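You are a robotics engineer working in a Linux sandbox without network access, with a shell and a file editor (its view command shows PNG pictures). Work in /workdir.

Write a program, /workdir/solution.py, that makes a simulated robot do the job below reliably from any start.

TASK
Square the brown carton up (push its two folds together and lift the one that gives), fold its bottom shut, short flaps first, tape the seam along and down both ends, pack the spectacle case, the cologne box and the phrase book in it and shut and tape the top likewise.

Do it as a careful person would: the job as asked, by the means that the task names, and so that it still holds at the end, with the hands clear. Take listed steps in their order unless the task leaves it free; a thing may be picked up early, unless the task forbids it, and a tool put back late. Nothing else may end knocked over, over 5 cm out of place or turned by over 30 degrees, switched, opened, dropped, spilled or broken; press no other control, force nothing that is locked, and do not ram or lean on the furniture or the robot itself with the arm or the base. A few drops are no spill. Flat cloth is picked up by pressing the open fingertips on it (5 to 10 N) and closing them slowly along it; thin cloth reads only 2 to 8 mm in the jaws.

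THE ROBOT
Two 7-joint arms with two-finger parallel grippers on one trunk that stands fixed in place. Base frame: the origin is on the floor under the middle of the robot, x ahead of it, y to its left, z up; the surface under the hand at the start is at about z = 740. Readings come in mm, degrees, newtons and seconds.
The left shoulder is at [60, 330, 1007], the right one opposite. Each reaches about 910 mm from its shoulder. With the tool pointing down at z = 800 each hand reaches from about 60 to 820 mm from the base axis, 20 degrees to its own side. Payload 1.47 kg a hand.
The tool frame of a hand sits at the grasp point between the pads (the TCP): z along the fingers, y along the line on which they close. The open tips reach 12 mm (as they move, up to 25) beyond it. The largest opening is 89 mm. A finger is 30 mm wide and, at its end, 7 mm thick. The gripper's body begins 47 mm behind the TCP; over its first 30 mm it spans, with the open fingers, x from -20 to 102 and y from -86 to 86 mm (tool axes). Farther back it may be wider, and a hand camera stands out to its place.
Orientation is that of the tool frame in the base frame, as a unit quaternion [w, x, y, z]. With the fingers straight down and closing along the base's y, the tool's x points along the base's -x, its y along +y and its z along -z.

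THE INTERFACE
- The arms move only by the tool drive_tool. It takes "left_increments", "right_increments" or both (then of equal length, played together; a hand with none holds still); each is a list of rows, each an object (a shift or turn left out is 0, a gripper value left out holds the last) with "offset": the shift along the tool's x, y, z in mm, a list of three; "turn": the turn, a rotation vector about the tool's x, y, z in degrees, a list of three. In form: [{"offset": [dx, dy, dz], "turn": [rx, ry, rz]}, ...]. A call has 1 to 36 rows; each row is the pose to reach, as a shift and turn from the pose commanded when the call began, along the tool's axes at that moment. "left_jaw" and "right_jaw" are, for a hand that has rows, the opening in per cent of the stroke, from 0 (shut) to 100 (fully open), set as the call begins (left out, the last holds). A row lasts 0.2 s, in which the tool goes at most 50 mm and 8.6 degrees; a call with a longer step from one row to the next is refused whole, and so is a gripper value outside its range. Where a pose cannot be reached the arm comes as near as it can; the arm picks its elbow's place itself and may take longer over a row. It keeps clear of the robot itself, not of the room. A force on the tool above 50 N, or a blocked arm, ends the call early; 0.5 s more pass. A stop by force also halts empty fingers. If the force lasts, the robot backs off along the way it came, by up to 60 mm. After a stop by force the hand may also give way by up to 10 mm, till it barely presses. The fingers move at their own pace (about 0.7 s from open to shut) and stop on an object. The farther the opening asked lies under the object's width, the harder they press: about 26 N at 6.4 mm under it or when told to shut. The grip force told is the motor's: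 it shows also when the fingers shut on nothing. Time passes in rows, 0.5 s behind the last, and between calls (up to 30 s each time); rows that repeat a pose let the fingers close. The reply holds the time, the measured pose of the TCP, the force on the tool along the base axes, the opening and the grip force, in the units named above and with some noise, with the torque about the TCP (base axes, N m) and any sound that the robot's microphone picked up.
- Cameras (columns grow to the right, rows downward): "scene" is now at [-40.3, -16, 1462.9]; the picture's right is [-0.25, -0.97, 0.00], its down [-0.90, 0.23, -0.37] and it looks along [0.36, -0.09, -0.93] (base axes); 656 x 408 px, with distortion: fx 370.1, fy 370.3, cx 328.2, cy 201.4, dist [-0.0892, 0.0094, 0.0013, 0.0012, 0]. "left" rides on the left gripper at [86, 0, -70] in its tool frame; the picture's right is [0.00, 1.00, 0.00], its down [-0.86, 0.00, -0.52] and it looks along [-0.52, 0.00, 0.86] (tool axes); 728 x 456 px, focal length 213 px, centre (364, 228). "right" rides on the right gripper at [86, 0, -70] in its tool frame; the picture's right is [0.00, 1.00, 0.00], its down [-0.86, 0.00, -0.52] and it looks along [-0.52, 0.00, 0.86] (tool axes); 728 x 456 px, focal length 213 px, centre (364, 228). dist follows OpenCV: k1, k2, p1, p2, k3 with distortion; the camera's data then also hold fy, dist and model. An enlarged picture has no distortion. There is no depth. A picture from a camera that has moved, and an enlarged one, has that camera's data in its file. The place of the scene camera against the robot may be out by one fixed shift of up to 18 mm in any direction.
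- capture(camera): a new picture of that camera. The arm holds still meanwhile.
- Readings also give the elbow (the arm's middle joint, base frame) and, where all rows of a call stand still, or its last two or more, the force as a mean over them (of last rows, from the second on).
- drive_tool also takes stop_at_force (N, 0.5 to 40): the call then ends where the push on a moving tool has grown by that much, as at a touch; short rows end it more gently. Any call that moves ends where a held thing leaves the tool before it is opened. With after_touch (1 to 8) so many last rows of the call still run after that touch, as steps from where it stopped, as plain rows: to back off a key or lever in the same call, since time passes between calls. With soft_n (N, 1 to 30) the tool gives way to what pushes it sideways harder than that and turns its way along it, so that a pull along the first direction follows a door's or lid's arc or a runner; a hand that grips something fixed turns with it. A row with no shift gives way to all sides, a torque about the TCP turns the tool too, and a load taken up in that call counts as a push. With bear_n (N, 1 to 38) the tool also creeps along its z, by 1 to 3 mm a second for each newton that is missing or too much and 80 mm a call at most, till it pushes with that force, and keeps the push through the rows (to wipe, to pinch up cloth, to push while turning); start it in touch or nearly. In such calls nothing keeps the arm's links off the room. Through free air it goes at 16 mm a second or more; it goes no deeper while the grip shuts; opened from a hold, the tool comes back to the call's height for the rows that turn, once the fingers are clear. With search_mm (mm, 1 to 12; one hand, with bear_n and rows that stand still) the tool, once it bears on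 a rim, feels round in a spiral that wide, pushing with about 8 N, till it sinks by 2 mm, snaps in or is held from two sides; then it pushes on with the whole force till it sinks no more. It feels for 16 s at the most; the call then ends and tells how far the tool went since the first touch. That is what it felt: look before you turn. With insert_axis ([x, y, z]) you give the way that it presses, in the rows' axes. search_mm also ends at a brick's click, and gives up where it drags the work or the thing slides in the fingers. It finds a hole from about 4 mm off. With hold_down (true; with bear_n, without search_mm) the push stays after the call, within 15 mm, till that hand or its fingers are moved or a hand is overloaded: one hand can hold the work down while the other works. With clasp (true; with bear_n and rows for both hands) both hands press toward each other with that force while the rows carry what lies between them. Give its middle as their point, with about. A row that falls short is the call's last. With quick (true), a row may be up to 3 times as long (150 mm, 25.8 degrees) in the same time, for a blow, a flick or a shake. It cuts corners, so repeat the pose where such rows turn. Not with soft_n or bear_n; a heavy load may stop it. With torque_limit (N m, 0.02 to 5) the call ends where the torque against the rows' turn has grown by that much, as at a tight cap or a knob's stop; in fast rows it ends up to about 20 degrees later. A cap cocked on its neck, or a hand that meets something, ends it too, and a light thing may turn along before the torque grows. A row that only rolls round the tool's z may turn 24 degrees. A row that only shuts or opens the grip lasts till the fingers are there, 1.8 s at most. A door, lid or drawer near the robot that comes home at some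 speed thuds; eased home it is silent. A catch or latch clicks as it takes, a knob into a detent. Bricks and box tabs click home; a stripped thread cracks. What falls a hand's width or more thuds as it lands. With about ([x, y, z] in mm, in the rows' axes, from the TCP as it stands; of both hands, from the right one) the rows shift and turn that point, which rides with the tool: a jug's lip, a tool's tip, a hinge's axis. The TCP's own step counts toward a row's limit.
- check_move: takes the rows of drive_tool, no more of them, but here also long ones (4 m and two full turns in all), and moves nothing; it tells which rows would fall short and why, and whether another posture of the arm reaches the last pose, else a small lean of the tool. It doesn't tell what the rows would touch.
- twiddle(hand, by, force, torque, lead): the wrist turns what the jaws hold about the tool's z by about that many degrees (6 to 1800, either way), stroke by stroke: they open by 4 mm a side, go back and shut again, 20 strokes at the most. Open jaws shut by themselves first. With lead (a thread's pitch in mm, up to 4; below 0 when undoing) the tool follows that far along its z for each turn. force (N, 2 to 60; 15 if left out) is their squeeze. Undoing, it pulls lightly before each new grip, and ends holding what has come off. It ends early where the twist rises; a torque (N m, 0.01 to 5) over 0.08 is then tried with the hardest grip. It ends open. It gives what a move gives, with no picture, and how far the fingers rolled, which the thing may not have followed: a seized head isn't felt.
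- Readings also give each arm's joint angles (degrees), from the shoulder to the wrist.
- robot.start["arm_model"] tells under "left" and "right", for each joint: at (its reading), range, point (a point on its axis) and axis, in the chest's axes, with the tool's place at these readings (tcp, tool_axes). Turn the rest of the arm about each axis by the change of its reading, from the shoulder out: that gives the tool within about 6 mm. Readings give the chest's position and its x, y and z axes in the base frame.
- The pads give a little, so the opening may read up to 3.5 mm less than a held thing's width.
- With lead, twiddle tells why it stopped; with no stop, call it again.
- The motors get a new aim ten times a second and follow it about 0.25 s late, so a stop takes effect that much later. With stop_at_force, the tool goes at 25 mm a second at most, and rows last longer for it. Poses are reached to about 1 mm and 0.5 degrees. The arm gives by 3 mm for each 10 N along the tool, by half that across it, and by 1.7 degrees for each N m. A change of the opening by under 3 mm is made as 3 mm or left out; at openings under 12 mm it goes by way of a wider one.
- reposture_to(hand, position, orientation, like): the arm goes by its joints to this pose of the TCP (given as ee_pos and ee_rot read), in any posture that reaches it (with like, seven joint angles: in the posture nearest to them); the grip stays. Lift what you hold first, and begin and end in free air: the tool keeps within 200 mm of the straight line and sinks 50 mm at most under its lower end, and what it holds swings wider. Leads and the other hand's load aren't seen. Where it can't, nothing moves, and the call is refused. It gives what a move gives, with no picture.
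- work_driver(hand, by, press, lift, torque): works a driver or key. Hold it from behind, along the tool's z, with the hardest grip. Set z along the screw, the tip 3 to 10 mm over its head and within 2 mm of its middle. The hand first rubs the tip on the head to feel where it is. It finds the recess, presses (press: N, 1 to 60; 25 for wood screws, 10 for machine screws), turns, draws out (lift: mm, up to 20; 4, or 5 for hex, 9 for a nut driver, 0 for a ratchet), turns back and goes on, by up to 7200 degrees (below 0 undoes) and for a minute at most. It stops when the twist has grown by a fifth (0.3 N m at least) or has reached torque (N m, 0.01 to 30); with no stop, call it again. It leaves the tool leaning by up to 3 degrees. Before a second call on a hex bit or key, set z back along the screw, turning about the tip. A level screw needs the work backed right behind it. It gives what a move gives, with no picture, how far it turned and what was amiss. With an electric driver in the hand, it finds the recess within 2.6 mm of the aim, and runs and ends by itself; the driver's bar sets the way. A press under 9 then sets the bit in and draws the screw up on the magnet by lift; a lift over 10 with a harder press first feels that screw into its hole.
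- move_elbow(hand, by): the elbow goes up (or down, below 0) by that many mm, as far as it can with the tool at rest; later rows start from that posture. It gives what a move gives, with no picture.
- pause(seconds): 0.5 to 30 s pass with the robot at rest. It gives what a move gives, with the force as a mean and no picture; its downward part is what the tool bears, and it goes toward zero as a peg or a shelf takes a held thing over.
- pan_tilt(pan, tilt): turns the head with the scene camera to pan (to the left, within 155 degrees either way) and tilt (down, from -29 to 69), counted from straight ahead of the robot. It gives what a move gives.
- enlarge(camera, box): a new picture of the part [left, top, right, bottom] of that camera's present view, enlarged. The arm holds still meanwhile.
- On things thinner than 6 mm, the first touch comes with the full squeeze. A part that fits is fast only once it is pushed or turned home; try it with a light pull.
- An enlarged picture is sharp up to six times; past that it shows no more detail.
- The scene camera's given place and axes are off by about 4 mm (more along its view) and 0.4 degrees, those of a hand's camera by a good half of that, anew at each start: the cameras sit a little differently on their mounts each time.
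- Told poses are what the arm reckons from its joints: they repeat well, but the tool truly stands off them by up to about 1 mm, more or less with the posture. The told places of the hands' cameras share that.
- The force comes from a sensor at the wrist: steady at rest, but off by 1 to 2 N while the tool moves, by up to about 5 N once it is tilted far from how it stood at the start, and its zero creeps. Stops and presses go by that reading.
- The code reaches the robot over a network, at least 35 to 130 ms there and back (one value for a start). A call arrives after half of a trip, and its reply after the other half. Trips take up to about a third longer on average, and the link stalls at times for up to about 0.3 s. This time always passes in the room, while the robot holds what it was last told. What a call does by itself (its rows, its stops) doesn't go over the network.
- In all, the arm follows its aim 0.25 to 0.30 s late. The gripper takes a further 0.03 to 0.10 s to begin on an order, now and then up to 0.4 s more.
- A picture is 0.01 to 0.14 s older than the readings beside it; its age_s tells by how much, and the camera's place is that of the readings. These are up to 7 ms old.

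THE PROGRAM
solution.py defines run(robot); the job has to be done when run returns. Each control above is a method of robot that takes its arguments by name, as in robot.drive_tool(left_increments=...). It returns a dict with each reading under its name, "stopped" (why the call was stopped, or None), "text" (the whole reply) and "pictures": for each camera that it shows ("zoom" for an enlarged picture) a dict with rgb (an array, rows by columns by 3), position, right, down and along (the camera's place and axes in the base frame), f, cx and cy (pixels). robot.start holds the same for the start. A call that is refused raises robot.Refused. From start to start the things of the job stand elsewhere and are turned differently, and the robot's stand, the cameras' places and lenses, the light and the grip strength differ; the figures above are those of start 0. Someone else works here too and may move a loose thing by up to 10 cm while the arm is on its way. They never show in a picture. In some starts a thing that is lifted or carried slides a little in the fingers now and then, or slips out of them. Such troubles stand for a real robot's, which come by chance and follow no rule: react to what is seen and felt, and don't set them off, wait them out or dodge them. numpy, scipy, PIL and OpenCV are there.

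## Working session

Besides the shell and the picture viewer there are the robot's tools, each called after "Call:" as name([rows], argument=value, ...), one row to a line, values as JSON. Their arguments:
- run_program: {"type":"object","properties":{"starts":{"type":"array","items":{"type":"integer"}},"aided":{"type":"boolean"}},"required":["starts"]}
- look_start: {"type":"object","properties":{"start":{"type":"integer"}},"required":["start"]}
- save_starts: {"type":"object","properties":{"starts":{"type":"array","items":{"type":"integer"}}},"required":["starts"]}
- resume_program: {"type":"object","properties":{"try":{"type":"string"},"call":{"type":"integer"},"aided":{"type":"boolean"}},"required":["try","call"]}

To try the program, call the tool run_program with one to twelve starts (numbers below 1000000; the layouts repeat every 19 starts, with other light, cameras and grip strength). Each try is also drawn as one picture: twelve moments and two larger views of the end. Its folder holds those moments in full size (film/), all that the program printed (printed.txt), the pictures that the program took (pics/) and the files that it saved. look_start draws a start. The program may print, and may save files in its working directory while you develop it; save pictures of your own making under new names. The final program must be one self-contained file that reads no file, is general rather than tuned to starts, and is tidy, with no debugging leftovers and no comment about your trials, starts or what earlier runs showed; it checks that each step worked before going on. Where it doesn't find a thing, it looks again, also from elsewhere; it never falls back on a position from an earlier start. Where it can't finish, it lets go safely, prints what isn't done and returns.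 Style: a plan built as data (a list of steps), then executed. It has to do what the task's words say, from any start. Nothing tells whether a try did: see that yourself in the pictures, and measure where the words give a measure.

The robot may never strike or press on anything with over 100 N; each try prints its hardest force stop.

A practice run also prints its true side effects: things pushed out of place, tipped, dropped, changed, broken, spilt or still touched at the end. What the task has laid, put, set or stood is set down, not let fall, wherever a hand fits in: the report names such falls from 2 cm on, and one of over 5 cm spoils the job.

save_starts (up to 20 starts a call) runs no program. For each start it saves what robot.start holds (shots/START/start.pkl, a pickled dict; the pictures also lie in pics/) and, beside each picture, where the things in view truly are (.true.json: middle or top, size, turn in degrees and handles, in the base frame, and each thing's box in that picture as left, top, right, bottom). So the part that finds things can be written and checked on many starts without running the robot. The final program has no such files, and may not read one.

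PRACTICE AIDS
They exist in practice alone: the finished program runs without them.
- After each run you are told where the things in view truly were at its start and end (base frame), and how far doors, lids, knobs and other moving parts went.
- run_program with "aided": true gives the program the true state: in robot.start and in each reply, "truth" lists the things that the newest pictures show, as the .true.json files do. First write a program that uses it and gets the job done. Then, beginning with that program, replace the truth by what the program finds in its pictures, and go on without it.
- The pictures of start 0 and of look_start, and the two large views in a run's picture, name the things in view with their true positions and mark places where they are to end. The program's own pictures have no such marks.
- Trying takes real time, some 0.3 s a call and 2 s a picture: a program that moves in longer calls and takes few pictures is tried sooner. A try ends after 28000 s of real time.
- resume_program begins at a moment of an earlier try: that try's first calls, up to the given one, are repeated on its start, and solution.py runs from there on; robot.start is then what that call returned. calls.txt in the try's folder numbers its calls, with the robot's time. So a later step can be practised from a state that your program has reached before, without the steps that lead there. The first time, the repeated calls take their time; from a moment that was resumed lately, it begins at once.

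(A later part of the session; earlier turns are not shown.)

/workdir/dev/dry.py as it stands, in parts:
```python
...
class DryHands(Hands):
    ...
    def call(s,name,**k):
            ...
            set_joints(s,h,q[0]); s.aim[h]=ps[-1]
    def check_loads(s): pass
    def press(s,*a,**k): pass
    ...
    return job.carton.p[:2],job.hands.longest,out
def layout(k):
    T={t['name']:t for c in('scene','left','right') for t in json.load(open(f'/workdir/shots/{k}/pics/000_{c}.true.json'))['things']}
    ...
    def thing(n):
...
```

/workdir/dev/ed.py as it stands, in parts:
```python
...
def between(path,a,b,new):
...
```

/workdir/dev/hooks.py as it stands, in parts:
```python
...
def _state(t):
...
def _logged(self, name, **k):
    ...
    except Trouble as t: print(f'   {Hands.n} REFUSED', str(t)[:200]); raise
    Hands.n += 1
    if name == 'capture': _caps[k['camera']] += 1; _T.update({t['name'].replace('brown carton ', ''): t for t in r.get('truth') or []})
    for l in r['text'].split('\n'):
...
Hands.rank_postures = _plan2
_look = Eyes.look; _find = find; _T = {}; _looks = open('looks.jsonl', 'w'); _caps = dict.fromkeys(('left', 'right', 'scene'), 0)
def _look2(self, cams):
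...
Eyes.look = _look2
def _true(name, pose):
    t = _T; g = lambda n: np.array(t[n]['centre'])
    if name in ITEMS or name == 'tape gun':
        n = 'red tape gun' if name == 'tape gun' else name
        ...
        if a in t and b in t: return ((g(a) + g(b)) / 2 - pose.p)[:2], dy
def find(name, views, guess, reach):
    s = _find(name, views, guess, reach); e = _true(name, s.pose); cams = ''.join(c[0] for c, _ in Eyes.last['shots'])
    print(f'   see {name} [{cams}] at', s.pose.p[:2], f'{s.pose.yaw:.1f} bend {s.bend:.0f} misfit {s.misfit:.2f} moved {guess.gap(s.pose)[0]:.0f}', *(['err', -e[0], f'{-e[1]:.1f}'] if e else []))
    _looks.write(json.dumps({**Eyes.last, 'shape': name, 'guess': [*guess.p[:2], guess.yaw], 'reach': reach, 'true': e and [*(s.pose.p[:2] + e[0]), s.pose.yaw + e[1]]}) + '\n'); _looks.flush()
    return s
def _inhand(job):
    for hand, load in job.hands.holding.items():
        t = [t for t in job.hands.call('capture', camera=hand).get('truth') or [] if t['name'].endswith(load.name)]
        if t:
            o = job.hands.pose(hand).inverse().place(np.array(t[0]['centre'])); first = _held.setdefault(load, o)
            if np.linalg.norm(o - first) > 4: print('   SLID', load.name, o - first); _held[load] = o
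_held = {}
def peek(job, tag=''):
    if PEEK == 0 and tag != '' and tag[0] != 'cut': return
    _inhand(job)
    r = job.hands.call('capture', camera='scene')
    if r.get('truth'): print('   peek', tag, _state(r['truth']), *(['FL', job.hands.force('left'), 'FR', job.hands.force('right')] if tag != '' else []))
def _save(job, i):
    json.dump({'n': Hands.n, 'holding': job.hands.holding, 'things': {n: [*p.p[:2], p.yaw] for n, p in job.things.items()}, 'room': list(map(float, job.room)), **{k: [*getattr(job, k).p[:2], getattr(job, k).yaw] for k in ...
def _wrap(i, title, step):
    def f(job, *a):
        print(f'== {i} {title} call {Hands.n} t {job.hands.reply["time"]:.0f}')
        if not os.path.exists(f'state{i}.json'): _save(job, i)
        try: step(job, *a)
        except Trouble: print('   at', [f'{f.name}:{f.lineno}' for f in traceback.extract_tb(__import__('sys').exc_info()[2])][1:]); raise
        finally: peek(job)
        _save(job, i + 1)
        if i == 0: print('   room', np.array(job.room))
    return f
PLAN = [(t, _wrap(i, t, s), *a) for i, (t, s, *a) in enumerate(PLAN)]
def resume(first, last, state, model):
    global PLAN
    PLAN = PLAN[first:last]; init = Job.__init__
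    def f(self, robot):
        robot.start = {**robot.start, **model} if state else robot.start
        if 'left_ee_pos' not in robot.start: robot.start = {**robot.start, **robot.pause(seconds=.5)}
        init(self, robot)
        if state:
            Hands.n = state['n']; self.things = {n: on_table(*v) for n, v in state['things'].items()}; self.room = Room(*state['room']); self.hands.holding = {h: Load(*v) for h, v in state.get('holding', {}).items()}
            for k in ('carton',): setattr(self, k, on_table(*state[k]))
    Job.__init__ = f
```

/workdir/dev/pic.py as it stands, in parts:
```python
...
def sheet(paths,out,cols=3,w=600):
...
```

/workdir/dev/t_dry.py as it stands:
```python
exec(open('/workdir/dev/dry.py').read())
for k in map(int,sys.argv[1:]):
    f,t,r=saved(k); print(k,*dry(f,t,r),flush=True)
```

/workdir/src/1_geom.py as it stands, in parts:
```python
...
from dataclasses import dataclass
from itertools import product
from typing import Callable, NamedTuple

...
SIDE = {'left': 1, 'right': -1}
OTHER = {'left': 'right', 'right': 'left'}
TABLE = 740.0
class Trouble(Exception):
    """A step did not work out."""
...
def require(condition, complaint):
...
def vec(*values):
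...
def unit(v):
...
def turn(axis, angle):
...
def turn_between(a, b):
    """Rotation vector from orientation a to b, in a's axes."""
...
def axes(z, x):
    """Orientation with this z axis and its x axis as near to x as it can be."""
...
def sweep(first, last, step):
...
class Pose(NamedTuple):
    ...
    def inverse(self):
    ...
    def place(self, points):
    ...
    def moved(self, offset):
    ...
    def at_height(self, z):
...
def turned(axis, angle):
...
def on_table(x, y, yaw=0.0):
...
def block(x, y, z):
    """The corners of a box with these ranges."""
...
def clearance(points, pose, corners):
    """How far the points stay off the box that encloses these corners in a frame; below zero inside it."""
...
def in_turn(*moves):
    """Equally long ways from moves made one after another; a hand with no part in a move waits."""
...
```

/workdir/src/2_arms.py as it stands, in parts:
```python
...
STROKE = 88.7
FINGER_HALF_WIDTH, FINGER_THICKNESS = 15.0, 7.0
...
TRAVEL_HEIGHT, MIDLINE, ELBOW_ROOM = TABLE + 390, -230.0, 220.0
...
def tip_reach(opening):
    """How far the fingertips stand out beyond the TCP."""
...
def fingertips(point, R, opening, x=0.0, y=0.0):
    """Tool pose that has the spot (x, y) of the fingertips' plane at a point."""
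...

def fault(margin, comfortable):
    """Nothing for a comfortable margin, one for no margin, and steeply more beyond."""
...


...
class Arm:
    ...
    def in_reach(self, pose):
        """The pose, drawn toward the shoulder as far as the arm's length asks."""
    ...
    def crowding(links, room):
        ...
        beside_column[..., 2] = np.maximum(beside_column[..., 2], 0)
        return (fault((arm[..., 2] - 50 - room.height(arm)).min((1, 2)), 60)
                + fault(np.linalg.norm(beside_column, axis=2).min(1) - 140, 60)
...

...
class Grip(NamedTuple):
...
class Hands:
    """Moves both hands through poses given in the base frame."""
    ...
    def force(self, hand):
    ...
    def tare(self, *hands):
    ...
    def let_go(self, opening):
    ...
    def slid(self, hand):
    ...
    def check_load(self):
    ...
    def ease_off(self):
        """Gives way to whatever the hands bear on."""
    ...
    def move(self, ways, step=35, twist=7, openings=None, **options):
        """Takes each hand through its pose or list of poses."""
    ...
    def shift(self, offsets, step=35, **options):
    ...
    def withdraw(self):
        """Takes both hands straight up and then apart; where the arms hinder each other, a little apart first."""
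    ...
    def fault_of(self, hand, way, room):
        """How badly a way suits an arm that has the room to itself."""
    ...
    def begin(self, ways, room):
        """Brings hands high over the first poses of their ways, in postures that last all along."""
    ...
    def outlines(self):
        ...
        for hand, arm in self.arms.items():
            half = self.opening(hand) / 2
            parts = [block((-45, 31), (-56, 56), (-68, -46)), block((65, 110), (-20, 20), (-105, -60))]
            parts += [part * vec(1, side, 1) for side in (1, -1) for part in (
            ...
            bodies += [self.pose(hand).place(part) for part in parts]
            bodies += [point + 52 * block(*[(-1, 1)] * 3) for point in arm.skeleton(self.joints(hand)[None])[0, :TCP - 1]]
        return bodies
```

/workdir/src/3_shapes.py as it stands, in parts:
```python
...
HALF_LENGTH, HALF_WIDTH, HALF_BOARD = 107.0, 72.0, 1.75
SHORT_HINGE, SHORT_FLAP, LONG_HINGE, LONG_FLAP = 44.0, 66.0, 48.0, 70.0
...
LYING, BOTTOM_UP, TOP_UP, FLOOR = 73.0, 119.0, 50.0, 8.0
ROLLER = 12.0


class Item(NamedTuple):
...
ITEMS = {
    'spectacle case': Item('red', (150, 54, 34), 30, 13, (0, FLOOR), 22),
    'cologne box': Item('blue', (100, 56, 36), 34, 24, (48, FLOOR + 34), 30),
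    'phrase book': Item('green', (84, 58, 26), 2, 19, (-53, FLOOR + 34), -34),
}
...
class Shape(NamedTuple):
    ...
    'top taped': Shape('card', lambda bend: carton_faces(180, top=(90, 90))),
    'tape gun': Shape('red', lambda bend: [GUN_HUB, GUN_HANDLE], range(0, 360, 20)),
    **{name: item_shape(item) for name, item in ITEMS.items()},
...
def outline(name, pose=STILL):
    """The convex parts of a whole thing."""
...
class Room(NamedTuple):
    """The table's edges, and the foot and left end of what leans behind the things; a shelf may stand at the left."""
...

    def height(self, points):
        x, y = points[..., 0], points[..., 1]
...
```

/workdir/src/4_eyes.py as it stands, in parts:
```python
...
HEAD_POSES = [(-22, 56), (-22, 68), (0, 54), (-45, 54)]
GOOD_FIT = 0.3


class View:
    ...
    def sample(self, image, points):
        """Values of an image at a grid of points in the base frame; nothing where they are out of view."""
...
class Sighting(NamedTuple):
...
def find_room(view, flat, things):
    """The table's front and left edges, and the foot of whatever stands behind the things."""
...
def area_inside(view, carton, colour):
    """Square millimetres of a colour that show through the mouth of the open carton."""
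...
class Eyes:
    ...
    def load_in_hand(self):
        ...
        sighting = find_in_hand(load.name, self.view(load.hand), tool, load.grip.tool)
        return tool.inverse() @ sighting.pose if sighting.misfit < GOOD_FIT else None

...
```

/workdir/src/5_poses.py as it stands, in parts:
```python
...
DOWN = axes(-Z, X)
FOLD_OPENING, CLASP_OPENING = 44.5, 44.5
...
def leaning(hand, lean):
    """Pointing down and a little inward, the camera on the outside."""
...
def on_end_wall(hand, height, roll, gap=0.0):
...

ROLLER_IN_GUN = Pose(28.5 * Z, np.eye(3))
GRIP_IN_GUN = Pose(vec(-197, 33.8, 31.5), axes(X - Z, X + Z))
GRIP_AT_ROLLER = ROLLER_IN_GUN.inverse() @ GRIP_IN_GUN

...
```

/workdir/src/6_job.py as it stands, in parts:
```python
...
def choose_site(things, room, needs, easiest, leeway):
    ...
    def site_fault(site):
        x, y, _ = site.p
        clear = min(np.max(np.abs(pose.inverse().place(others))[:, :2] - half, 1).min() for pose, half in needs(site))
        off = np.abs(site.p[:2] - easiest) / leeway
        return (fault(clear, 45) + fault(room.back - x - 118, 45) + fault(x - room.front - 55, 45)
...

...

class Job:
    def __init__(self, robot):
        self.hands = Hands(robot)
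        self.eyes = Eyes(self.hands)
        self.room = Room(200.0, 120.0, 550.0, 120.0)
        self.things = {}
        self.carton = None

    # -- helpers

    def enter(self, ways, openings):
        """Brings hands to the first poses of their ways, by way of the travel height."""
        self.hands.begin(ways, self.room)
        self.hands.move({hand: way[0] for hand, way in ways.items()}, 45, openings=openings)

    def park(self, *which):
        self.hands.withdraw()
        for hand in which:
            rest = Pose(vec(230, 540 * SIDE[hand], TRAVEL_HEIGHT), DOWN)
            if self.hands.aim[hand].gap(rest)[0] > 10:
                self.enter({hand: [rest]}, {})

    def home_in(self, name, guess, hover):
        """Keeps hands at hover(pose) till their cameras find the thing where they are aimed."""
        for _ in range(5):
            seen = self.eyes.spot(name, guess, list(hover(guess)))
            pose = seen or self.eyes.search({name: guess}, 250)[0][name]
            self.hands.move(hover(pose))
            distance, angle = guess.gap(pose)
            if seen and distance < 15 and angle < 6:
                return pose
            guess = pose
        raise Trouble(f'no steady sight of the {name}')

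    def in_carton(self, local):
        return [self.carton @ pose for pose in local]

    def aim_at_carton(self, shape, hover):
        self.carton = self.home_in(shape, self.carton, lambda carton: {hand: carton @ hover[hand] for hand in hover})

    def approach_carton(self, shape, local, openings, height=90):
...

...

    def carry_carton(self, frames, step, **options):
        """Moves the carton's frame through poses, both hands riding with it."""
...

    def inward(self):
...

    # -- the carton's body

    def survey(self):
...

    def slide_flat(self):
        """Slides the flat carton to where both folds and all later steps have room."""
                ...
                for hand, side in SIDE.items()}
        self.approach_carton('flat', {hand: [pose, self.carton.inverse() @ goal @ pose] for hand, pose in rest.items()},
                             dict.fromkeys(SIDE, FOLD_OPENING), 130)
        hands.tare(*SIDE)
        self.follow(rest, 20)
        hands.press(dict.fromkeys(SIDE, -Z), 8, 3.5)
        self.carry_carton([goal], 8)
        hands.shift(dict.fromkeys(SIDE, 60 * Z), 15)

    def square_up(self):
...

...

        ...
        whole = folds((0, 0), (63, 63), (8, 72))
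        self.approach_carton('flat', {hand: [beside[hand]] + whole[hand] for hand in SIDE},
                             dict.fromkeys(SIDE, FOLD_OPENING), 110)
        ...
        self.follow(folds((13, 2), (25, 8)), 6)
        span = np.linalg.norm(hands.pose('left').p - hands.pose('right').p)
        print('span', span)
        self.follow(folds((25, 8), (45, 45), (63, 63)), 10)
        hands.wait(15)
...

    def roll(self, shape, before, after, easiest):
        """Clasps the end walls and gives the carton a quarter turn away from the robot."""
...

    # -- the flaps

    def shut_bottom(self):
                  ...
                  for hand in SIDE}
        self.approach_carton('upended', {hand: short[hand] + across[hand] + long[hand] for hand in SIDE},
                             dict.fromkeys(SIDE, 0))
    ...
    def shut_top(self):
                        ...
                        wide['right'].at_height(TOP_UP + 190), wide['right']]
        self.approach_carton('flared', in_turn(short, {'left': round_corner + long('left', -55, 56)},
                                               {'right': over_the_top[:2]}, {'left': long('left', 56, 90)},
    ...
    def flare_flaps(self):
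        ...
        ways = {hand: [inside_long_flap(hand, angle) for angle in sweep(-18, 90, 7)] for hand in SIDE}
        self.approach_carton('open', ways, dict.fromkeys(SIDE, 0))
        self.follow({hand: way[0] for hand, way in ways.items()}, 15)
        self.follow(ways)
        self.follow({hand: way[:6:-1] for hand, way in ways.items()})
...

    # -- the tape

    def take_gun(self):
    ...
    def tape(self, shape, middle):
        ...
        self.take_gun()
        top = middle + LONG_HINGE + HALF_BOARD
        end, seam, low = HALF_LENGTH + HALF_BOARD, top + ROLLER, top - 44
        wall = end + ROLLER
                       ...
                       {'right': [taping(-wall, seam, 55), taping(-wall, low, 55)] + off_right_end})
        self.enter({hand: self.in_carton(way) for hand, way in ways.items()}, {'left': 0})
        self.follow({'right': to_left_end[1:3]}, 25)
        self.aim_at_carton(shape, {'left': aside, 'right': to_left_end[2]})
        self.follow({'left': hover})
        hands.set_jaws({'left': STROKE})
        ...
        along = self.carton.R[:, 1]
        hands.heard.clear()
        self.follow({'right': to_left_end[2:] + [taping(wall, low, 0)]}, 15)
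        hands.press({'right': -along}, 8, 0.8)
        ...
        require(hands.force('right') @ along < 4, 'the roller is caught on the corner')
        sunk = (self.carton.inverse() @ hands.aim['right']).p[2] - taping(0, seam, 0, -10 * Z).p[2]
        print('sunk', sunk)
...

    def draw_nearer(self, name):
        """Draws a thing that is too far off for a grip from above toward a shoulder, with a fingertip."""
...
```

```bash
cd /workdir && dev/do <<'E'
# ---- arms
sub(A,'''def fault(margin, comfortable):''','''def hand_parts(opening):
    """Boxes round the gripper's body, its camera, its fingers and their knuckles."""
    half = opening / 2
    finger = [block((-17, 17), (half - 2, half + 14), (-22, tip_reach(opening) + 2)), block((-16, 16), (half, half + 45), (-55, -30))]
    return [block((-45, 31), (-56, 56), (-68, -46)), block((65, 110), (-20, 20), (-105, -60)),
            *[part * vec(1, side, 1) for side in (1, -1) for part in finger]]


def fault(margin, comfortable):''')
between(A,"            half = self.opening(hand) / 2\n","            bodies += [point + 52","            bodies += [self.pose(hand).place(part) for part in hand_parts(self.opening(hand))]\n")
sub(A,"fault((arm[..., 2] - 50 - room.height(arm)).min((1, 2)), 60)","fault((arm[..., 2] - 50 - np.maximum(room.height(arm, 62), TABLE + 60)).min((1, 2)), 60)")
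# ---- shapes
between(S,"    def height(self, points):",None,'''    def height(self, points, margin):
        """The height of the furniture under points that are to keep a margin from the shelf."""
        x, y = points[..., 0], points[..., 1]
        behind = np.clip(1.7 * (x - self.back) * (y < self.back_left), 0, 275)
        return TABLE + np.where((x > self.front + 395 - margin) & (y > self.left + 25 - margin), 340, behind)

''')
sub(S,"ROLLER = 12.0\n","ROLLER = 12.0\nGUN = 'tape gun'\n")
sub(S,"    'tape gun': Shape(","    GUN: Shape(")
sub(S,"name == 'tape gun'","name == GUN")
# ---- eyes
sub(E,"GOOD_FIT = 0.3\n","ROUGH_FIT, GOOD_FIT = 0.3, 0.24\n")
sub(E,"sighting.misfit < GOOD_FIT else None","sighting.misfit < ROUGH_FIT else None")
# ---- poses
sub(P,'''ROLLER_IN_GUN = Pose''','''def facing_end(hand, height):
    """The camera sees an end wall and the top."""
    return fingertips(vec(0, 215 * SIDE[hand], height), leaning(hand, 14), STROKE)


def grip_for(item):
    """The grip on an item, and the tool's pose when the item is on its seat in the carton."""
    _, width, height = item.size
    camera = -math.copysign(1, item.hand_at)
    tool = fingertips(vec(camera * (item.hand_at - item.seat[0]), 0, height - item.depth), DOWN, width)
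    return (Grip(tool, tool.moved(vec(-45, 0, 110)), width, width + 18, width - 7),
            Pose(vec(0, *item.seat), turn(Z, 90 * camera)) @ tool)


ROLLER_IN_GUN = Pose''')
sub(P,"GRIP_AT_ROLLER = ","TAPING_GRIP = Grip(GRIP_IN_GUN, GRIP_IN_GUN.moved(130 * Z), 22, 62, 0)\nGRIP_AT_ROLLER = ")
# ---- job
sub(J,"""        clear = min(np.max(np.abs(pose.inverse().place(others))[:, :2] - half, 1).min() for pose, half in needs(site))
""","""        clear = min(clearance(others, pose, np.outer([1, -1], [*half, 1000])) for pose, half in needs(site))
""")
between(J,"class Job:","    def carry_carton",'''class Job:
    def __init__(self, robot):
        self.hands = Hands(robot)
        self.eyes = Eyes(self.hands)
        self.room = Room(200.0, 120.0, 550.0, 120.0)
        self.carton, self.shape = on_table(450, MIDLINE), 'flat'
        self.things = dict.fromkeys([GUN, *ITEMS], self.carton)    # where the loose things were last seen
        self.places = {}                                           # where things that were taken up came from

    # -- getting about and finding things

    def enter(self, ways, openings):
        """Brings hands to the first poses of their ways, by way of the travel height."""
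        self.hands.begin(ways, self.room)
        self.hands.move({hand: way[0] for hand, way in ways.items()}, 45, openings=openings)

    def park(self, *which):
        self.hands.withdraw()
        for hand in which:
            rest = Pose(vec(230, 540 * SIDE[hand], TRAVEL_HEIGHT), DOWN)
            if self.hands.aim[hand].gap(rest)[0] > 10:
                self.enter({hand: [rest]}, {})

    def viewpoints(self):
        """Views of the table from the head, and then from high over each half."""
        self.park(*SIDE)
        for pan, tilt in HEAD_POSES:
            self.hands.call('pan_tilt', pan=pan, tilt=tilt)
            yield self.eyes.view('scene')
        for hand, side in SIDE.items():
            self.enter({hand: [Pose(vec(470, MIDLINE + 230 * side, TRAVEL_HEIGHT), turn(Y, -30) @ DOWN)]}, {hand: STROKE})
            yield self.eyes.view(hand)

    def look_around(self):
        """Finds the carton and the loose things anew, roughly; gives those that are nowhere to be seen."""
        unseen = [self.shape, *self.things]
        for view in self.viewpoints():
            for name in unseen.copy():
                sighting = find(name, [view], self.things.get(name, self.carton), 800)
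                if sighting.misfit < ROUGH_FIT:
                    unseen.remove(name)
                    if name in self.things:
                        self.things[name] = sighting.pose
                    else:
                        self.carton = sighting.pose
            if not unseen:
                break
        return unseen

    def survey(self):
        unseen = self.look_around()
        require(not unseen, 'nowhere to be seen: ' + ', '.join(unseen))
        self.room = find_room(next(self.viewpoints()), self.carton, self.things)

    def home_in(self, name, guess, hover):
        """Keeps hands at hover(pose) till their cameras find the thing where they are aimed."""
        for _ in range(4):
            sighting = find(name, self.eyes.look(hover(guess)), guess, 140)
            require(sighting.misfit < ROUGH_FIT, f'"{name}" is not where it was seen')
            self.hands.move(hover(sighting.pose))
            distance, angle = guess.gap(sighting.pose)
            if sighting.misfit < GOOD_FIT and distance < 15 and angle < 6:
                return sighting.pose
            guess = sighting.pose
        raise Trouble(f'no steady sight of "{name}"')

    # -- moving by the carton's frame

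    def in_base(self, local, carton=None):
        """Ways in the base frame from poses or ways in the carton's, making up for a load that has slid."""
        return {hand: [(carton or self.carton) @ pose @ self.hands.slid(hand) for pose in ([way] if isinstance(way, Pose) else way)]
                for hand, way in local.items()}

    def follow(self, local, step=35, **options):
        return self.hands.move(self.in_base(local), step, **options)

    def feel_way(self, local):
        self.hands.feel_way(self.in_base(local))

    def aim_at_carton(self, hover):
        self.carton = self.home_in(self.shape, self.carton, partial(self.in_base, hover))

    def approach_carton(self, local, openings, height=90):
        """Takes the hands over the first of their poses in the carton's frame, and looks."""
        hover = {hand: way[0].moved(height * Z) for hand, way in local.items()}
        self.enter(self.in_base({hand: [hover[hand]] + way for hand, way in local.items()}), openings)
        self.aim_at_carton(hover)
        self.hands.tare(*SIDE)

''')
between(J,"    # -- the carton's body\n","    def slide_flat",'''    # -- checks

    def inspect(self, shape):
        """Views of both ends of the carton, which may have got a new shape."""
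        top = max(np.vstack(outline(name))[:, 2].max() for name in (self.shape, shape, 'top taped'))
        self.enter(self.in_base({hand: facing_end(hand, top + 30) for hand in SIDE}), dict.fromkeys(SIDE, STROKE))
        return self.eyes.look(SIDE)

    def has_become(self, shape):
        """Whether the carton shows this shape rather than its former one."""
        views = self.inspect(shape)
        former, new = (find(name, views, self.carton, 140) for name in (self.shape, shape))
        if new.misfit > min(former.misfit, GOOD_FIT):
            return False
        self.carton, self.shape = new.pose, shape
        return True

    def is_taped(self, shape, middle):
        """Whether tape shows all along the seam and down both ends."""
        views, top = self.inspect(shape), middle + LONG_HINGE + HALF_BOARD
        carton = find(shape, views, self.carton, 140).pose
        half = np.array([vec(0, along, top) for along in range(0, 97, 16)]
                        + [vec(0, HALF_LENGTH + HALF_BOARD, top - down) for down in (15, 35)])
        if not all(shows_tape(view, carton, half * vec(1, side, 1)) for view, side in zip(views, SIDE.values())):
            return False
        self.carton, self.shape = carton, shape
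        return True

    def is_packed(self, name):
        item = ITEMS[name]
        area = max(area_inside(view, self.carton, item.colour) for view in self.eyes.look(['scene', *SIDE]))
        print('area', area / (item.size[0] * item.size[1]))
        if area < 0.15 * item.size[0] * item.size[1]:
            return False
        del self.things[name]
        return True

    # -- the carton's body

''')
sub(J,"self.approach_carton('flat', {hand: [pose, self.carton","self.approach_carton({hand: [pose, self.carton")
sub(J,"""        hands.tare(*SIDE)
        self.follow(rest, 20)
""","""        self.feel_way({hand: pose.moved(4 * Z) for hand, pose in rest.items()})
""")
sub(J,"""        hands.shift(dict.fromkeys(SIDE, 60 * Z), 15)
""","""        hands.shift(dict.fromkeys(SIDE, 130 * Z), 15)
        self.aim_at_carton({hand: pose.moved(130 * Z) for hand, pose in rest.items()})
        require(np.all(np.less(self.carton.gap(goal), (20, 8))), 'it did not come along')
""")
sub(J,"self.approach_carton('flat', {hand: [beside","self.approach_carton({hand: [beside")
sub(J,"""        hands.tare(*SIDE)
        self.follow({hand: pose.moved(8 * Z) for hand, pose in beside.items()}, 20)
""","""        self.feel_way({hand: pose.moved(8 * Z) for hand, pose in beside.items()})
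""")
sub(J,"""        span = np.linalg.norm(hands.pose('left').p - hands.pose('right').p)
        print('span', span)
""","""        print('span', hands.force('left'), hands.force('right'))
""")
between(J,"    def roll(self","    # -- the flaps",'''    def roll(self, before, after, easiest):
        """Clasps the end walls and gives the carton a quarter turn away from the robot."""
        hands = self.hands
        aloft, gap = 160.0, 32 if self.shape == 'tube' else 18
        site = choose_site(self.things, self.room, lambda site: [(site, (118, 135))], easiest, (40, 65))
        to_site = self.carton.inverse() @ site
        self.approach_carton({hand: [on_end_wall(hand, before, -45, gap)]
                              + [to_site @ on_end_wall(hand, aloft, roll) for roll in sweep(-45, 45, 15)]
                              + [to_site @ on_end_wall(hand, after, 45, 18)] for hand in SIDE},
                             dict.fromkeys(SIDE, CLASP_OPENING), 130)
        self.feel_way({hand: on_end_wall(hand, before, -45, gap) for hand in SIDE})
        self.follow({hand: on_end_wall(hand, before, -45, -2) for hand in SIDE}, 3)
        hands.press(self.inward(), 12, 2.5)
        try:
            self.carry_carton([self.carton.moved(20 * Z), site.moved((aloft - before) * Z)], 10)
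            self.carton = self.carton.moved(before * Z)
            self.carry_carton([self.carton @ turned(Y, 90)], 10)
            require(all(hands.force(hand) @ way < -4 for hand, way in self.inward().items()), 'the carton slipped out')
            hands.shift(dict.fromkeys(SIDE, (after + 9 - aloft) * Z), 10)
        finally:
            self.carton = site
            lowest = min(hands.aim[hand].p[2] for hand in SIDE)
            hands.shift(dict.fromkeys(SIDE, min(TABLE + 35 - lowest, -20) * Z), 1.5, stop_at_force=3)
            hands.shift({hand: -20 * way for hand, way in self.inward().items()}, 4)

''')
sub(J,"self.approach_carton('upended', {hand","self.approach_carton({hand")
sub(J,"""        hands.tare(*SIDE)
        self.follow({hand: way[0] for hand, way in short.items()}, 15)
""","""        self.feel_way({hand: way[0] for hand, way in short.items()})
""",0)
between(J,"        self.approach_carton('flared', in_turn(","        self.feel_way",'''        self.approach_carton(in_turn(short, {'left': round_corner + long('left', -55, 56)},
                                     {'right': over_the_top[:2]}, {'left': long('left', 56, 90)},
                                     {'right': over_the_top[2:] + long('right', -55, 90)}),
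                             {'left': 0, 'right': STROKE})
''')
sub(J,"""        self.approach_carton('open', ways, dict.fromkeys(SIDE, 0))
        self.follow({hand: way[0] for hand, way in ways.items()}, 15)
""","""        self.approach_carton(ways, dict.fromkeys(SIDE, 0))
        self.feel_way({hand: way[0] for hand, way in ways.items()})
""")
between(J,"    # -- the tape\n","        top = middle + LONG_HINGE + HALF_BOARD\n        end, seam",'''    # -- taking things up and setting them down

    def way_to(self, hand, thing, grip):
        at = thing @ grip.tool
        return [self.hands.arms[hand].in_reach(thing @ grip.hover), at.moved(45 * Z), at]

    def obstacles(self, but):
        """Frames and corners of the carton and the other loose things."""
        return [(self.carton, np.vstack(outline(self.shape))),
                *[(pose, np.vstack([part, part * (X + Y)])) for name, pose in self.things.items() if name != but
                  for part in outline(name)]]

    def choose_grip(self, name, grips, onward):
        """The fault, hand, pose of the thing and grip that suit best; onward(hand, grip) gives the poses that follow."""
        self.hands.withdraw()
        choices = []
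        for yaw, grip, hand in product((0, 180) if name in ITEMS else (0,), grips, SIDE):
            thing = self.things[name] @ turned(Z, yaw)
            way = self.way_to(hand, thing, grip)
            points = np.vstack([pose.place(part) for pose in way for part in hand_parts(grip.wide)])
            cramped = (fault(min(clearance(points, *obstacle) for obstacle in self.obstacles(name)), 15)
                       + fault((points[:, 2] + 10 - self.room.height(points, 20)).min(), 12))
            choices.append((cramped + self.hands.fault_of(hand, way + onward(hand, thing), self.room), hand, thing, grip))
        return min(choices, key=lambda choice: choice[0])

    def take(self, name, hand, grip, onward=()):
        """Grips a thing and lifts it a little, in a posture that also suits the onward poses."""
        hands = self.hands
        self.park(OTHER[hand])
        self.enter({hand: [*self.way_to(hand, self.things[name], grip), *onward]}, {hand: grip.wide})
        self.things[name] = self.home_in(name, self.things[name], lambda thing: {hand: self.way_to(hand, thing, grip)[0]})
        way = self.way_to(hand, self.things[name], grip)
        hands.tare(hand)
        hands.feel_way({hand: way[1:]})
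        hands.grip(hand, name, grip)
        seen = hands.load.first_seen = self.eyes.load_in_hand()
        if not (seen and abs((seen @ grip.tool).p[0]) < 10 and abs(hands.opening(hand) - grip.width) < 4.5):
            hands.let_go(grip.wide)
            raise Trouble(f'the {name} is not well in the fingers')
        self.places.setdefault(name, self.things[name])
        hands.move({hand: way[1]}, 15)

    def lower_load(self, pose):
        """Lowers the load toward a pose of the tool till it is felt to stand; gives how much too high it is."""
        hands, hand = self.hands, self.hands.load.hand
        self.eyes.watch_load()
        pose = pose @ hands.slid(hand)
        hands.move({hand: pose.at_height(hands.aim[hand].p[2])})
        if not hands.move({hand: pose.moved(14 * Z)}, 15, stop_at_force=6):
            hands.shift({hand: -30 * Z}, 1.5, stop_at_force=4)
        return hands.pose(hand).p[2] - pose.p[2]

    def put_back(self):
        """Sets whatever is held down in the place that it came from."""
        load = self.hands.load
        if load:
            way = self.way_to(load.hand, self.places[load.name], load.grip)
            self.enter({load.hand: way}, {})
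            print('put back at', self.lower_load(way[-1]))
            self.hands.let_go(load.grip.wide)
            self.things[load.name] = self.places.pop(load.name)
            self.hands.shift({load.hand: 50 * Z}, 15)

    # -- the tape

    def lay_strip(self, middle):
        """One strip: up the left end, along the seam, down the right end, cut on the blade."""
        hands = self.hands
''')
between(J,"        self.enter({hand: self.in_carton(way) for hand, way in ways.items()}, {'left': 0})","        self.follow({'left': hover})",'''        self.enter(self.in_base(ways), {'left': 0})
        self.follow({'right': to_left_end[1]}, 25)
        self.feel_way({'right': to_left_end[2]})
        self.aim_at_carton({'left': aside, 'right': to_left_end[2]})
''')
sub(J,"""        hands.heard.clear()
""","""        require(np.all(np.less(self.eyes.watch_load(), (20, 15))), 'the tape gun has slid too far')
""")
sub(J,"(self.carton.inverse() @ hands.aim['right']).p[2] - taping(0, seam, 0, -10 * Z).p[2]","hands.aim['right'].p[2] - self.in_base({'right': taping(0, seam, 0, -10 * Z)})['right'][0].p[2]")
import re
s=open('/workdir/src/6_job.py').read()
s=re.sub(r"peek\(self, \(('[^']*'), .*\)\)\n",r"peek(self, \1)\n",s); open('/workdir/src/6_job.py','w').write(s)
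between(J,"    def draw_nearer",None,'''    def draw_clear(self, name):
        """Draws a thing that is too far off or too hemmed in for a grip to a better place, with a fingertip."""
        hands, thing = self.hands, self.things[name]
        shoulders = {hand: hands.arms[hand].points[1] * (X + Y) + TABLE * Z for hand in SIDE}
        hand = min(SIDE, key=lambda hand: np.linalg.norm(thing.p - shoulders[hand]))
        body = outline(name)[0]
        rim = np.vstack([np.linspace(body, np.roll(body, shift, 0), 5).reshape(-1, 3) for shift in (2, 4)]) * (X + Y) + 10 * Z

        def way_fault(way):
            clear = [min(clearance(thing.moved(part * way).place(rim), *obstacle) for obstacle in self.obstacles(name))
                     for part in (0.25, 0.5, 0.75, 1)]
            x, y, _ = end = thing.p + way
            return (fault(min(clear), 10) + fault(clear[-1], 70) + fault(720 - np.linalg.norm(end - shoulders[hand]), 150)
                    + fault(min(x - self.room.front, self.room.left - y, self.room.back - x) - 30, 60))

        way = min((turn(Z, angle) @ X * length for angle in range(0, 360, 20) for length in (60, 100)), key=way_fault)
        outward = thing.p - shoulders[hand]
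        R = axes(np.interp(np.linalg.norm(outward), [450, 700], [0, 0.7]) * unit(outward) - Z, outward)

        def over(thing, height):
            return fingertips(thing.p + (ITEMS[name].size[2] + height) * Z, R, 0, -FINGER_HALF_WIDTH)

        self.park(OTHER[hand])
        self.enter({hand: [over(thing, 100), over(thing, 0), over(thing.moved(way), 0)]}, {hand: 0})
        thing = self.home_in(name, thing, lambda thing: {hand: over(thing, 100)})
        hands.tare(hand)
        hands.feel_way({hand: over(thing, 6)})
        hands.press({hand: -Z}, 6, 3.5)
        hands.shift({hand: way}, 6)
        hands.shift({hand: 100 * Z}, 10)
        self.things[name] = self.home_in(name, thing.moved(way), lambda thing: {hand: over(thing, 100)})

    def pack(self, name):
        hands = self.hands
        grip, seated = grip_for(ITEMS[name])
        above = seated.at_height(235)

        def onward(hand, thing):
            return [hands.arms[hand].in_reach((thing @ grip.tool).at_height(TABLE + 235)), self.carton @ above, self.carton @ seated]

        badness, hand, thing, _ = self.choose_grip(name, [grip], onward)
        print('pack fault', badness)
        if badness > 1.5:
            self.draw_clear(name)
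            badness, hand, thing, _ = self.choose_grip(name, [grip], onward)
            print('pack fault', badness)
        self.things[name] = thing
        self.take(name, hand, grip, onward(hand, thing))
        hands.move({hand: onward(hand, self.things[name])[:2]}, 22)
        self.aim_at_carton({hand: above})
        too_high = self.lower_load(self.carton @ seated)
        print('seated at', too_high)
        require(too_high < 12, f'the {name} does not go in')
        hands.let_go(grip.width + 7)
        hands.shift({hand: (above.p[2] - seated.p[2]) * Z}, 15)

    # -- when something has gone wrong

    def recover(self):
        """Gets back to empty hands, a known table and the tape gun in its place."""
        self.hands.ease_off()
        self.put_back()
        unseen = self.look_around()
        if GUN in self.places:
            require(GUN not in unseen, 'the tape gun is nowhere to be seen')
            self.take(GUN, 'right', TAPING_GRIP)
            self.put_back()

    def let_go_anywhere(self):
        load = self.hands.load
        if load:
            self.lower_load(self.hands.aim[load.hand].at_height(TABLE + 30))
            self.hands.let_go(load.grip.wide)

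    def give_up(self):
        for measure in (self.hands.ease_off, self.put_back, self.let_go_anywhere, partial(self.park, *SIDE)):
            with suppress(Trouble):
                measure()


# ------------------------------------------------------------------ the plan

ATTEMPTS = 6


class Step(NamedTuple):
    title: str
    actions: list
    check: Callable = None    # tells whether the step's goal is reached, where the actions do not see to that


def make_plan(job):
    def carton_step(title, shape, action, *arguments):
        return Step(title, [partial(action, *arguments)], partial(job.has_become, shape))

    def tape_step(title, shape, middle):
        return Step(title, [partial(job.take, GUN, 'right', TAPING_GRIP), partial(job.lay_strip, middle), job.put_back],
                    partial(job.is_taped, shape, middle))

    return [
        Step('find the things', [job.survey]),
        Step('slide the flat carton clear', [job.slide_flat]),
        carton_step('square the carton up', 'tube', job.square_up),
        carton_step('stand it bottom up', 'upended', job.roll, LYING, BOTTOM_UP, WORKPLACE),
        carton_step('fold the bottom shut', 'bottom folded', job.shut_bottom),
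        tape_step('tape the bottom', 'bottom taped', BOTTOM_UP),
        carton_step('lay it on its side', 'on its side', job.roll, BOTTOM_UP, LYING, WORKPLACE),
        carton_step('stand it top up', 'open', job.roll, LYING, TOP_UP, PACKING_PLACE),
        carton_step('spread the top flaps', 'flared', job.flare_flaps),
        *[Step(f'pack the {name}', [partial(job.pack, name)], partial(job.is_packed, name)) for name in ITEMS],
        carton_step('fold the top shut', 'top folded', job.shut_top),
        tape_step('tape the top', 'top taped', TOP_UP),
        Step('take the hands clear', [partial(job.park, *SIDE)]),
    ]


def carry_out(job, step):
    """Tries a step till it has worked; tells whether it has."""
    for attempt in range(ATTEMPTS):
        try:
            if attempt:
                job.recover()
                if step.check and step.check():
                    return True
            for action in step.actions:
                action()
            require(not step.check or step.check(), 'it does not look done')
            return True
        except (Trouble, ValueError) as trouble:
            print(f'Could not {step.title}: {trouble}.')
    return False


def run(robot):
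    job = Job(robot)
    plan = make_plan(job)
    for number, step in enumerate(plan):
        if not carry_out(job, step):
            job.give_up()
            print('Not done: ' + '; '.join(left.title for left in plan[number:]) + '.')
            return
''')
sub(G,"from itertools import product\n","from functools import partial\nfrom itertools import product\n")
E
python3 - <<'E'
p='/workdir/dev/hooks.py'; s=open(p).read()
i=s.index("_look = Eyes.look")
j=s.index("def _true(")
s=s[:i]+'''_view = Eyes.view; _find = find; _T = {}; _looks = open('looks.jsonl', 'w'); _caps = dict.fromkeys(('left', 'right', 'scene'), 0)
def _view2(self, cam, hidden=()):
    if Hands.moved: _T.clear()
    Hands.moved = False; v = _view(self, cam, hidden); v.cam = cam; v.n = Hands.n; v.shot = _caps[cam]; v.reply = {k: v for k, v in self.hands.reply.items() if k.endswith(('angles', 'width', 'ee_pos', 'ee_rot'))}; v.load = self.hands.load and self.hands.load.name; return v
Eyes.view = _view2; Hands.moved = True
'''+s[j:]
i=s.index("def find(name")
s=s[:i]+'''def find(name, views, guess, reach):
    s = _find(name, views, guess, reach); e = _true(name, s.pose); cams = ''.join(v.cam[0] for v in views)
    print(f'   see {name} [{cams}] at', s.pose.p[:2], f'{s.pose.yaw:.1f} bend {s.bend:.0f} misfit {s.misfit:.2f} moved {guess.gap(s.pose)[0]:.0f}', *(['err', -e[0], f'{-e[1]:.1f}'] if e else []))
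    _looks.write(json.dumps({'shots': [[v.cam, v.shot] for v in views], 'n': Hands.n, 'load': views[0].load, 'reply': views[0].reply, 'shape': name, 'guess': [*guess.p[:2], guess.yaw], 'reach': reach, 'true': e and [*(s.pose.p[:2] + e[0]), s.pose.yaw + e[1]]}) + '\\n'); _looks.flush()
    return s
_fih = find_in_hand
def find_in_hand(name, view, tool, grip):
    s = _fih(name, view, tool, grip); o = tool.inverse() @ s.pose @ grip
    t = [t for n, t in _T.items() if n.endswith(name)]
    print(f'   inhand {name}', o.p, f'{turn_between(np.eye(3), o.R)[1]:.1f} misfit {s.misfit:.2f}', *(['true centre', tool.inverse().place(np.array(t[0]['centre']))] if t else []))
    return s
_st = shows_tape
def shows_tape(view, carton, points):
    across = carton.place(points[:, None] + np.outer([-12, -6, 6, 12, -52, -42, 42, 52], X)); tint = view.sample(view.distance['card'] - view.distance['tape'], across)
    print('   tape', view.cam, (100 * (np.median(tint[:, :4], 1) - np.median(tint[:, 4:], 1))).astype(int)); return _st(view, carton, points)
def _inhand(job):
    load = job.hands.load
    if load:
        t = [t for t in job.hands.call('capture', camera=load.hand).get('truth') or [] if t['name'].endswith(load.name)]
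        if t:
            o = job.hands.pose(load.hand).inverse().place(np.array(t[0]['centre'])); first = _held.setdefault(id(load), (o, load))[0]
            if np.linalg.norm(o - first) > 4: print('   SLID', load.name, o - first); _held[id(load)] = (o, load)
_held = {}; _heard = []
def peek(job, tag=''):
    if PEEK == 0 and tag != '':
        if tag == 'cut': print('   heard', ''.join(_heard)); _heard.clear()
        elif job.hands.load: _heard.append('|')
        return
    _inhand(job)
    r = job.hands.call('capture', camera='scene')
    if r.get('truth'): print('   peek', tag, _state(r['truth']), *(['FL', job.hands.force('left'), 'FR', job.hands.force('right'), ''.join(_heard)] if tag != '' else []))
def _save(job, i):
    f = lambda p: [*p.p[:2], p.yaw]
    json.dump({'n': Hands.n, 'shape': job.shape, 'things': {n: f(p) for n, p in job.things.items()}, 'places': {n: f(p) for n, p in job.places.items() if n == GUN}, 'room': list(map(float, job.room)), 'carton': f(job.carton)}, open(f'state{i}.json', 'w'))
def _traced(f):
    def g():
        try: return f()
        except (Trouble, ValueError): print('   at', [f'{f.name}:{f.lineno}' for f in traceback.extract_tb(__import__('sys').exc_info()[2])][1:], 'call', Hands.n); raise
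    return g
_carry_out = carry_out; _make_plan = make_plan; SPAN = [0, 99]
def make_plan(job):
    plan = [s._replace(actions=[_traced(a) for a in s.actions], check=s.check and _traced(s.check)) for s in _make_plan(job)]
    job.recover = _traced(job.recover); job.titles = [s.title for s in plan]; _save(job, SPAN[0])
    return plan[SPAN[0]:SPAN[1]] + [Step('extra', [partial(f, job)]) for f in EXTRA]
EXTRA = []
def carry_out(job, step):
    i = job.titles.index(step.title) if step.title in job.titles else 98
    print(f'== {i} {step.title} call {Hands.n} t {job.hands.reply["time"]:.0f}')
    ok = _carry_out(job, step); peek(job); _save(job, i + 1)
    if i == 0: print('   room', np.array(job.room))
    return ok
def resume(first, last, state, model):
    SPAN[:] = first, last; init = Job.__init__
    def f(self, robot):
        robot.start = {**robot.start, **model} if state else robot.start
        if 'left_ee_pos' not in robot.start: robot.start = {**robot.start, **robot.pause(seconds=.5)}
        init(self, robot)
        if state:
            Hands.n = state['n']; self.things = {n: on_table(*v) for n, v in state['things'].items()}; self.room = Room(*state['room'])
            self.places = {n: on_table(*v) for n, v in state.get('places', {}).items()}; self.carton = on_table(*state['carton']); self.shape = state.get('shape')
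    Job.__init__ = f
'''
s=s.replace("    Hands.n += 1\n","    Hands.n += 1; Hands.moved |= name != 'capture'\n    for sounds in re.findall(r'heard:(.*)', r['text']): _heard.extend(w[0] for w in re.findall(r'[a-z]+', sounds) if w in ('rip', 'snap'))\n")
open(p,'w').write(s)
p='/workdir/dev/dry.py'; s=open(p).read()
i=s.index("    def check_loads"); j=s.index("def layout(k)")
s=s[:i]+'''    def check_load(s): pass
    def press(s,*a,**k): pass
    def pose(s,h): return s.aim[h] if hasattr(s,'aim') and not getattr(s,'raw',0) else Hands.pose(s,h)
    def opening(s,h): return s.load.grip.width if s.load else 50
_sj=set_joints
def set_joints(h,hand,q): h.raw=1; _sj(h,hand,q); h.raw=0
class DryEyes:
    def __init__(s,h): s.hands=h
    def look(s,c): return []
    def load_in_hand(s): return s.hands.load.grip.tool.inverse()
    def watch_load(s): return 0,0
def dry(flat,things,room,steps=range(1,15),show=('pack fault',)):
    global require,print,find,shows_tape,area_inside
    job=Job(FakeRobot); job.hands=DryHands(); job.eyes=DryEyes(job.hands); job.carton,job.things,job.room=flat,dict(things),room
    out=[]; notes=[]
    import builtins; require=lambda *a:None; print=lambda *a:notes.append(round(float(a[1]),2)) if a[0] in show else None; find=lambda n,v,g,r:Sighting(g,0,0)
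    job.is_packed=lambda n:job.things.pop(n)
    plan=make_plan(job)
    for i in steps:
        job.hands.log=[]
        for a in plan[i].actions: a()
        if plan[i].check: plan[i].check()
        out.append(round(float(max(job.hands.log or [0])),2))
    print=builtins.print
    return job.carton.p[:2],job.hands.longest,out,notes
'''+s[j:]
open(p,'w').write(s)
E
dev/build quiet && (python3 dev/t_dry.py 11 6 12 17 2 > /tmp/d1.txt 2>&1 & python3 dev/t_dry.py 4 13 18 10 14 > /tmp/d2.txt 2>&1; wait; cat /tmp/d1.txt /tmp/d2.txt)
```

```text
11 [ 390. -210.] [1373.9  178.6] [0.14, 0.16, 0.39, 0.05, 0.65, 0.4, 0.62, 0.15, 0.09, 0.04, 0.13, 0.44, 0.65, 0.17] [0.05, 0.04, 369.43, 0.13]
6 [ 390. -210.] [1535.4  178.6] [0.15, 0.16, 0.39, 0.05, 0.68, 0.4, 0.62, 0.15, 0.18, 0.11, 0.07, 0.36, 0.69, 0.17] [0.06, 0.11, 0.07]
12 [ 380. -210.] [1686.1  178.6] [0.13, 0.16, 0.67, 0.06, 0.66, 0.49, 0.66, 0.15, 0.17, 0.07, 0.54, 0.49, 0.65, 0.17] [0.1, 0.07, 0.54]
17 [ 400. -210.] [1709.9  178.6] [0.13, 0.15, 0.36, 0.05, 0.69, 0.33, 0.57, 0.15, 0.17, 0.09, 0.11, 0.43, 0.7, 0.17] [0.07, 0.09, 36.64, 0.11]
2 [ 380. -250.] [1527.8  178.6] [0.14, 0.16, 0.38, 0.05, 0.65, 0.4, 0.46, 0.16, 0.09, 0.09, 0.16, 0.34, 0.65, 0.17] [0.07, 3.34, 0.03, 0.16]
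4 [ 380. -260.] [1531.4  178.6] [0.16, 0.18, 0.35, 0.06, 0.67, 0.36, 0.43, 0.16, 0.09, 0.09, 0.11, 0.34, 0.66, 0.17] [0.06, 4.11, 0.04, 0.11]
13 [ 380. -210.] [1486.4  178.6] [0.16, 0.16, 0.51, 0.06, 0.77, 0.41, 0.69, 0.15, 0.09, 0.09, 0.13, 0.44, 0.78, 0.17] [0.04, 0.08, 0.13]
18 [ 370. -210.] [1594.7  178.6] [0.13, 0.16, 0.41, 0.06, 0.65, 0.45, 0.74, 0.16, 0.1, 0.1, 0.12, 0.38, 0.66, 0.17] [0.1, 0.03, 109452.42, 8295.16]
10 [ 380. -210.] [1698.5  178.6] [0.16, 0.15, 0.4, 0.05, 0.71, 0.39, 0.69, 0.15, 0.17, 0.07, 25.99, 0.54, 0.71, 0.17] [0.07, 0.07, 4.74, 25.99]
14 [ 380. -220.] [1588.3  178.6] [0.14, 0.16, 0.43, 0.05, 0.66, 0.4, 0.62, 0.15, 0.18, 0.05, 0.08, 0.34, 0.66, 0.17] [0.05, 0.05, 0.08]
```

```bash
cd /workdir
python3 - <<'E'
import sys
sys.path.insert(0,'dev')
from pic import *
sheet([f'shots/{k}/pics/000_scene.png' for k in (18,10,17,11,12,16)],'/tmp/s.png',2,800)
E
```

```text
(no output)
```

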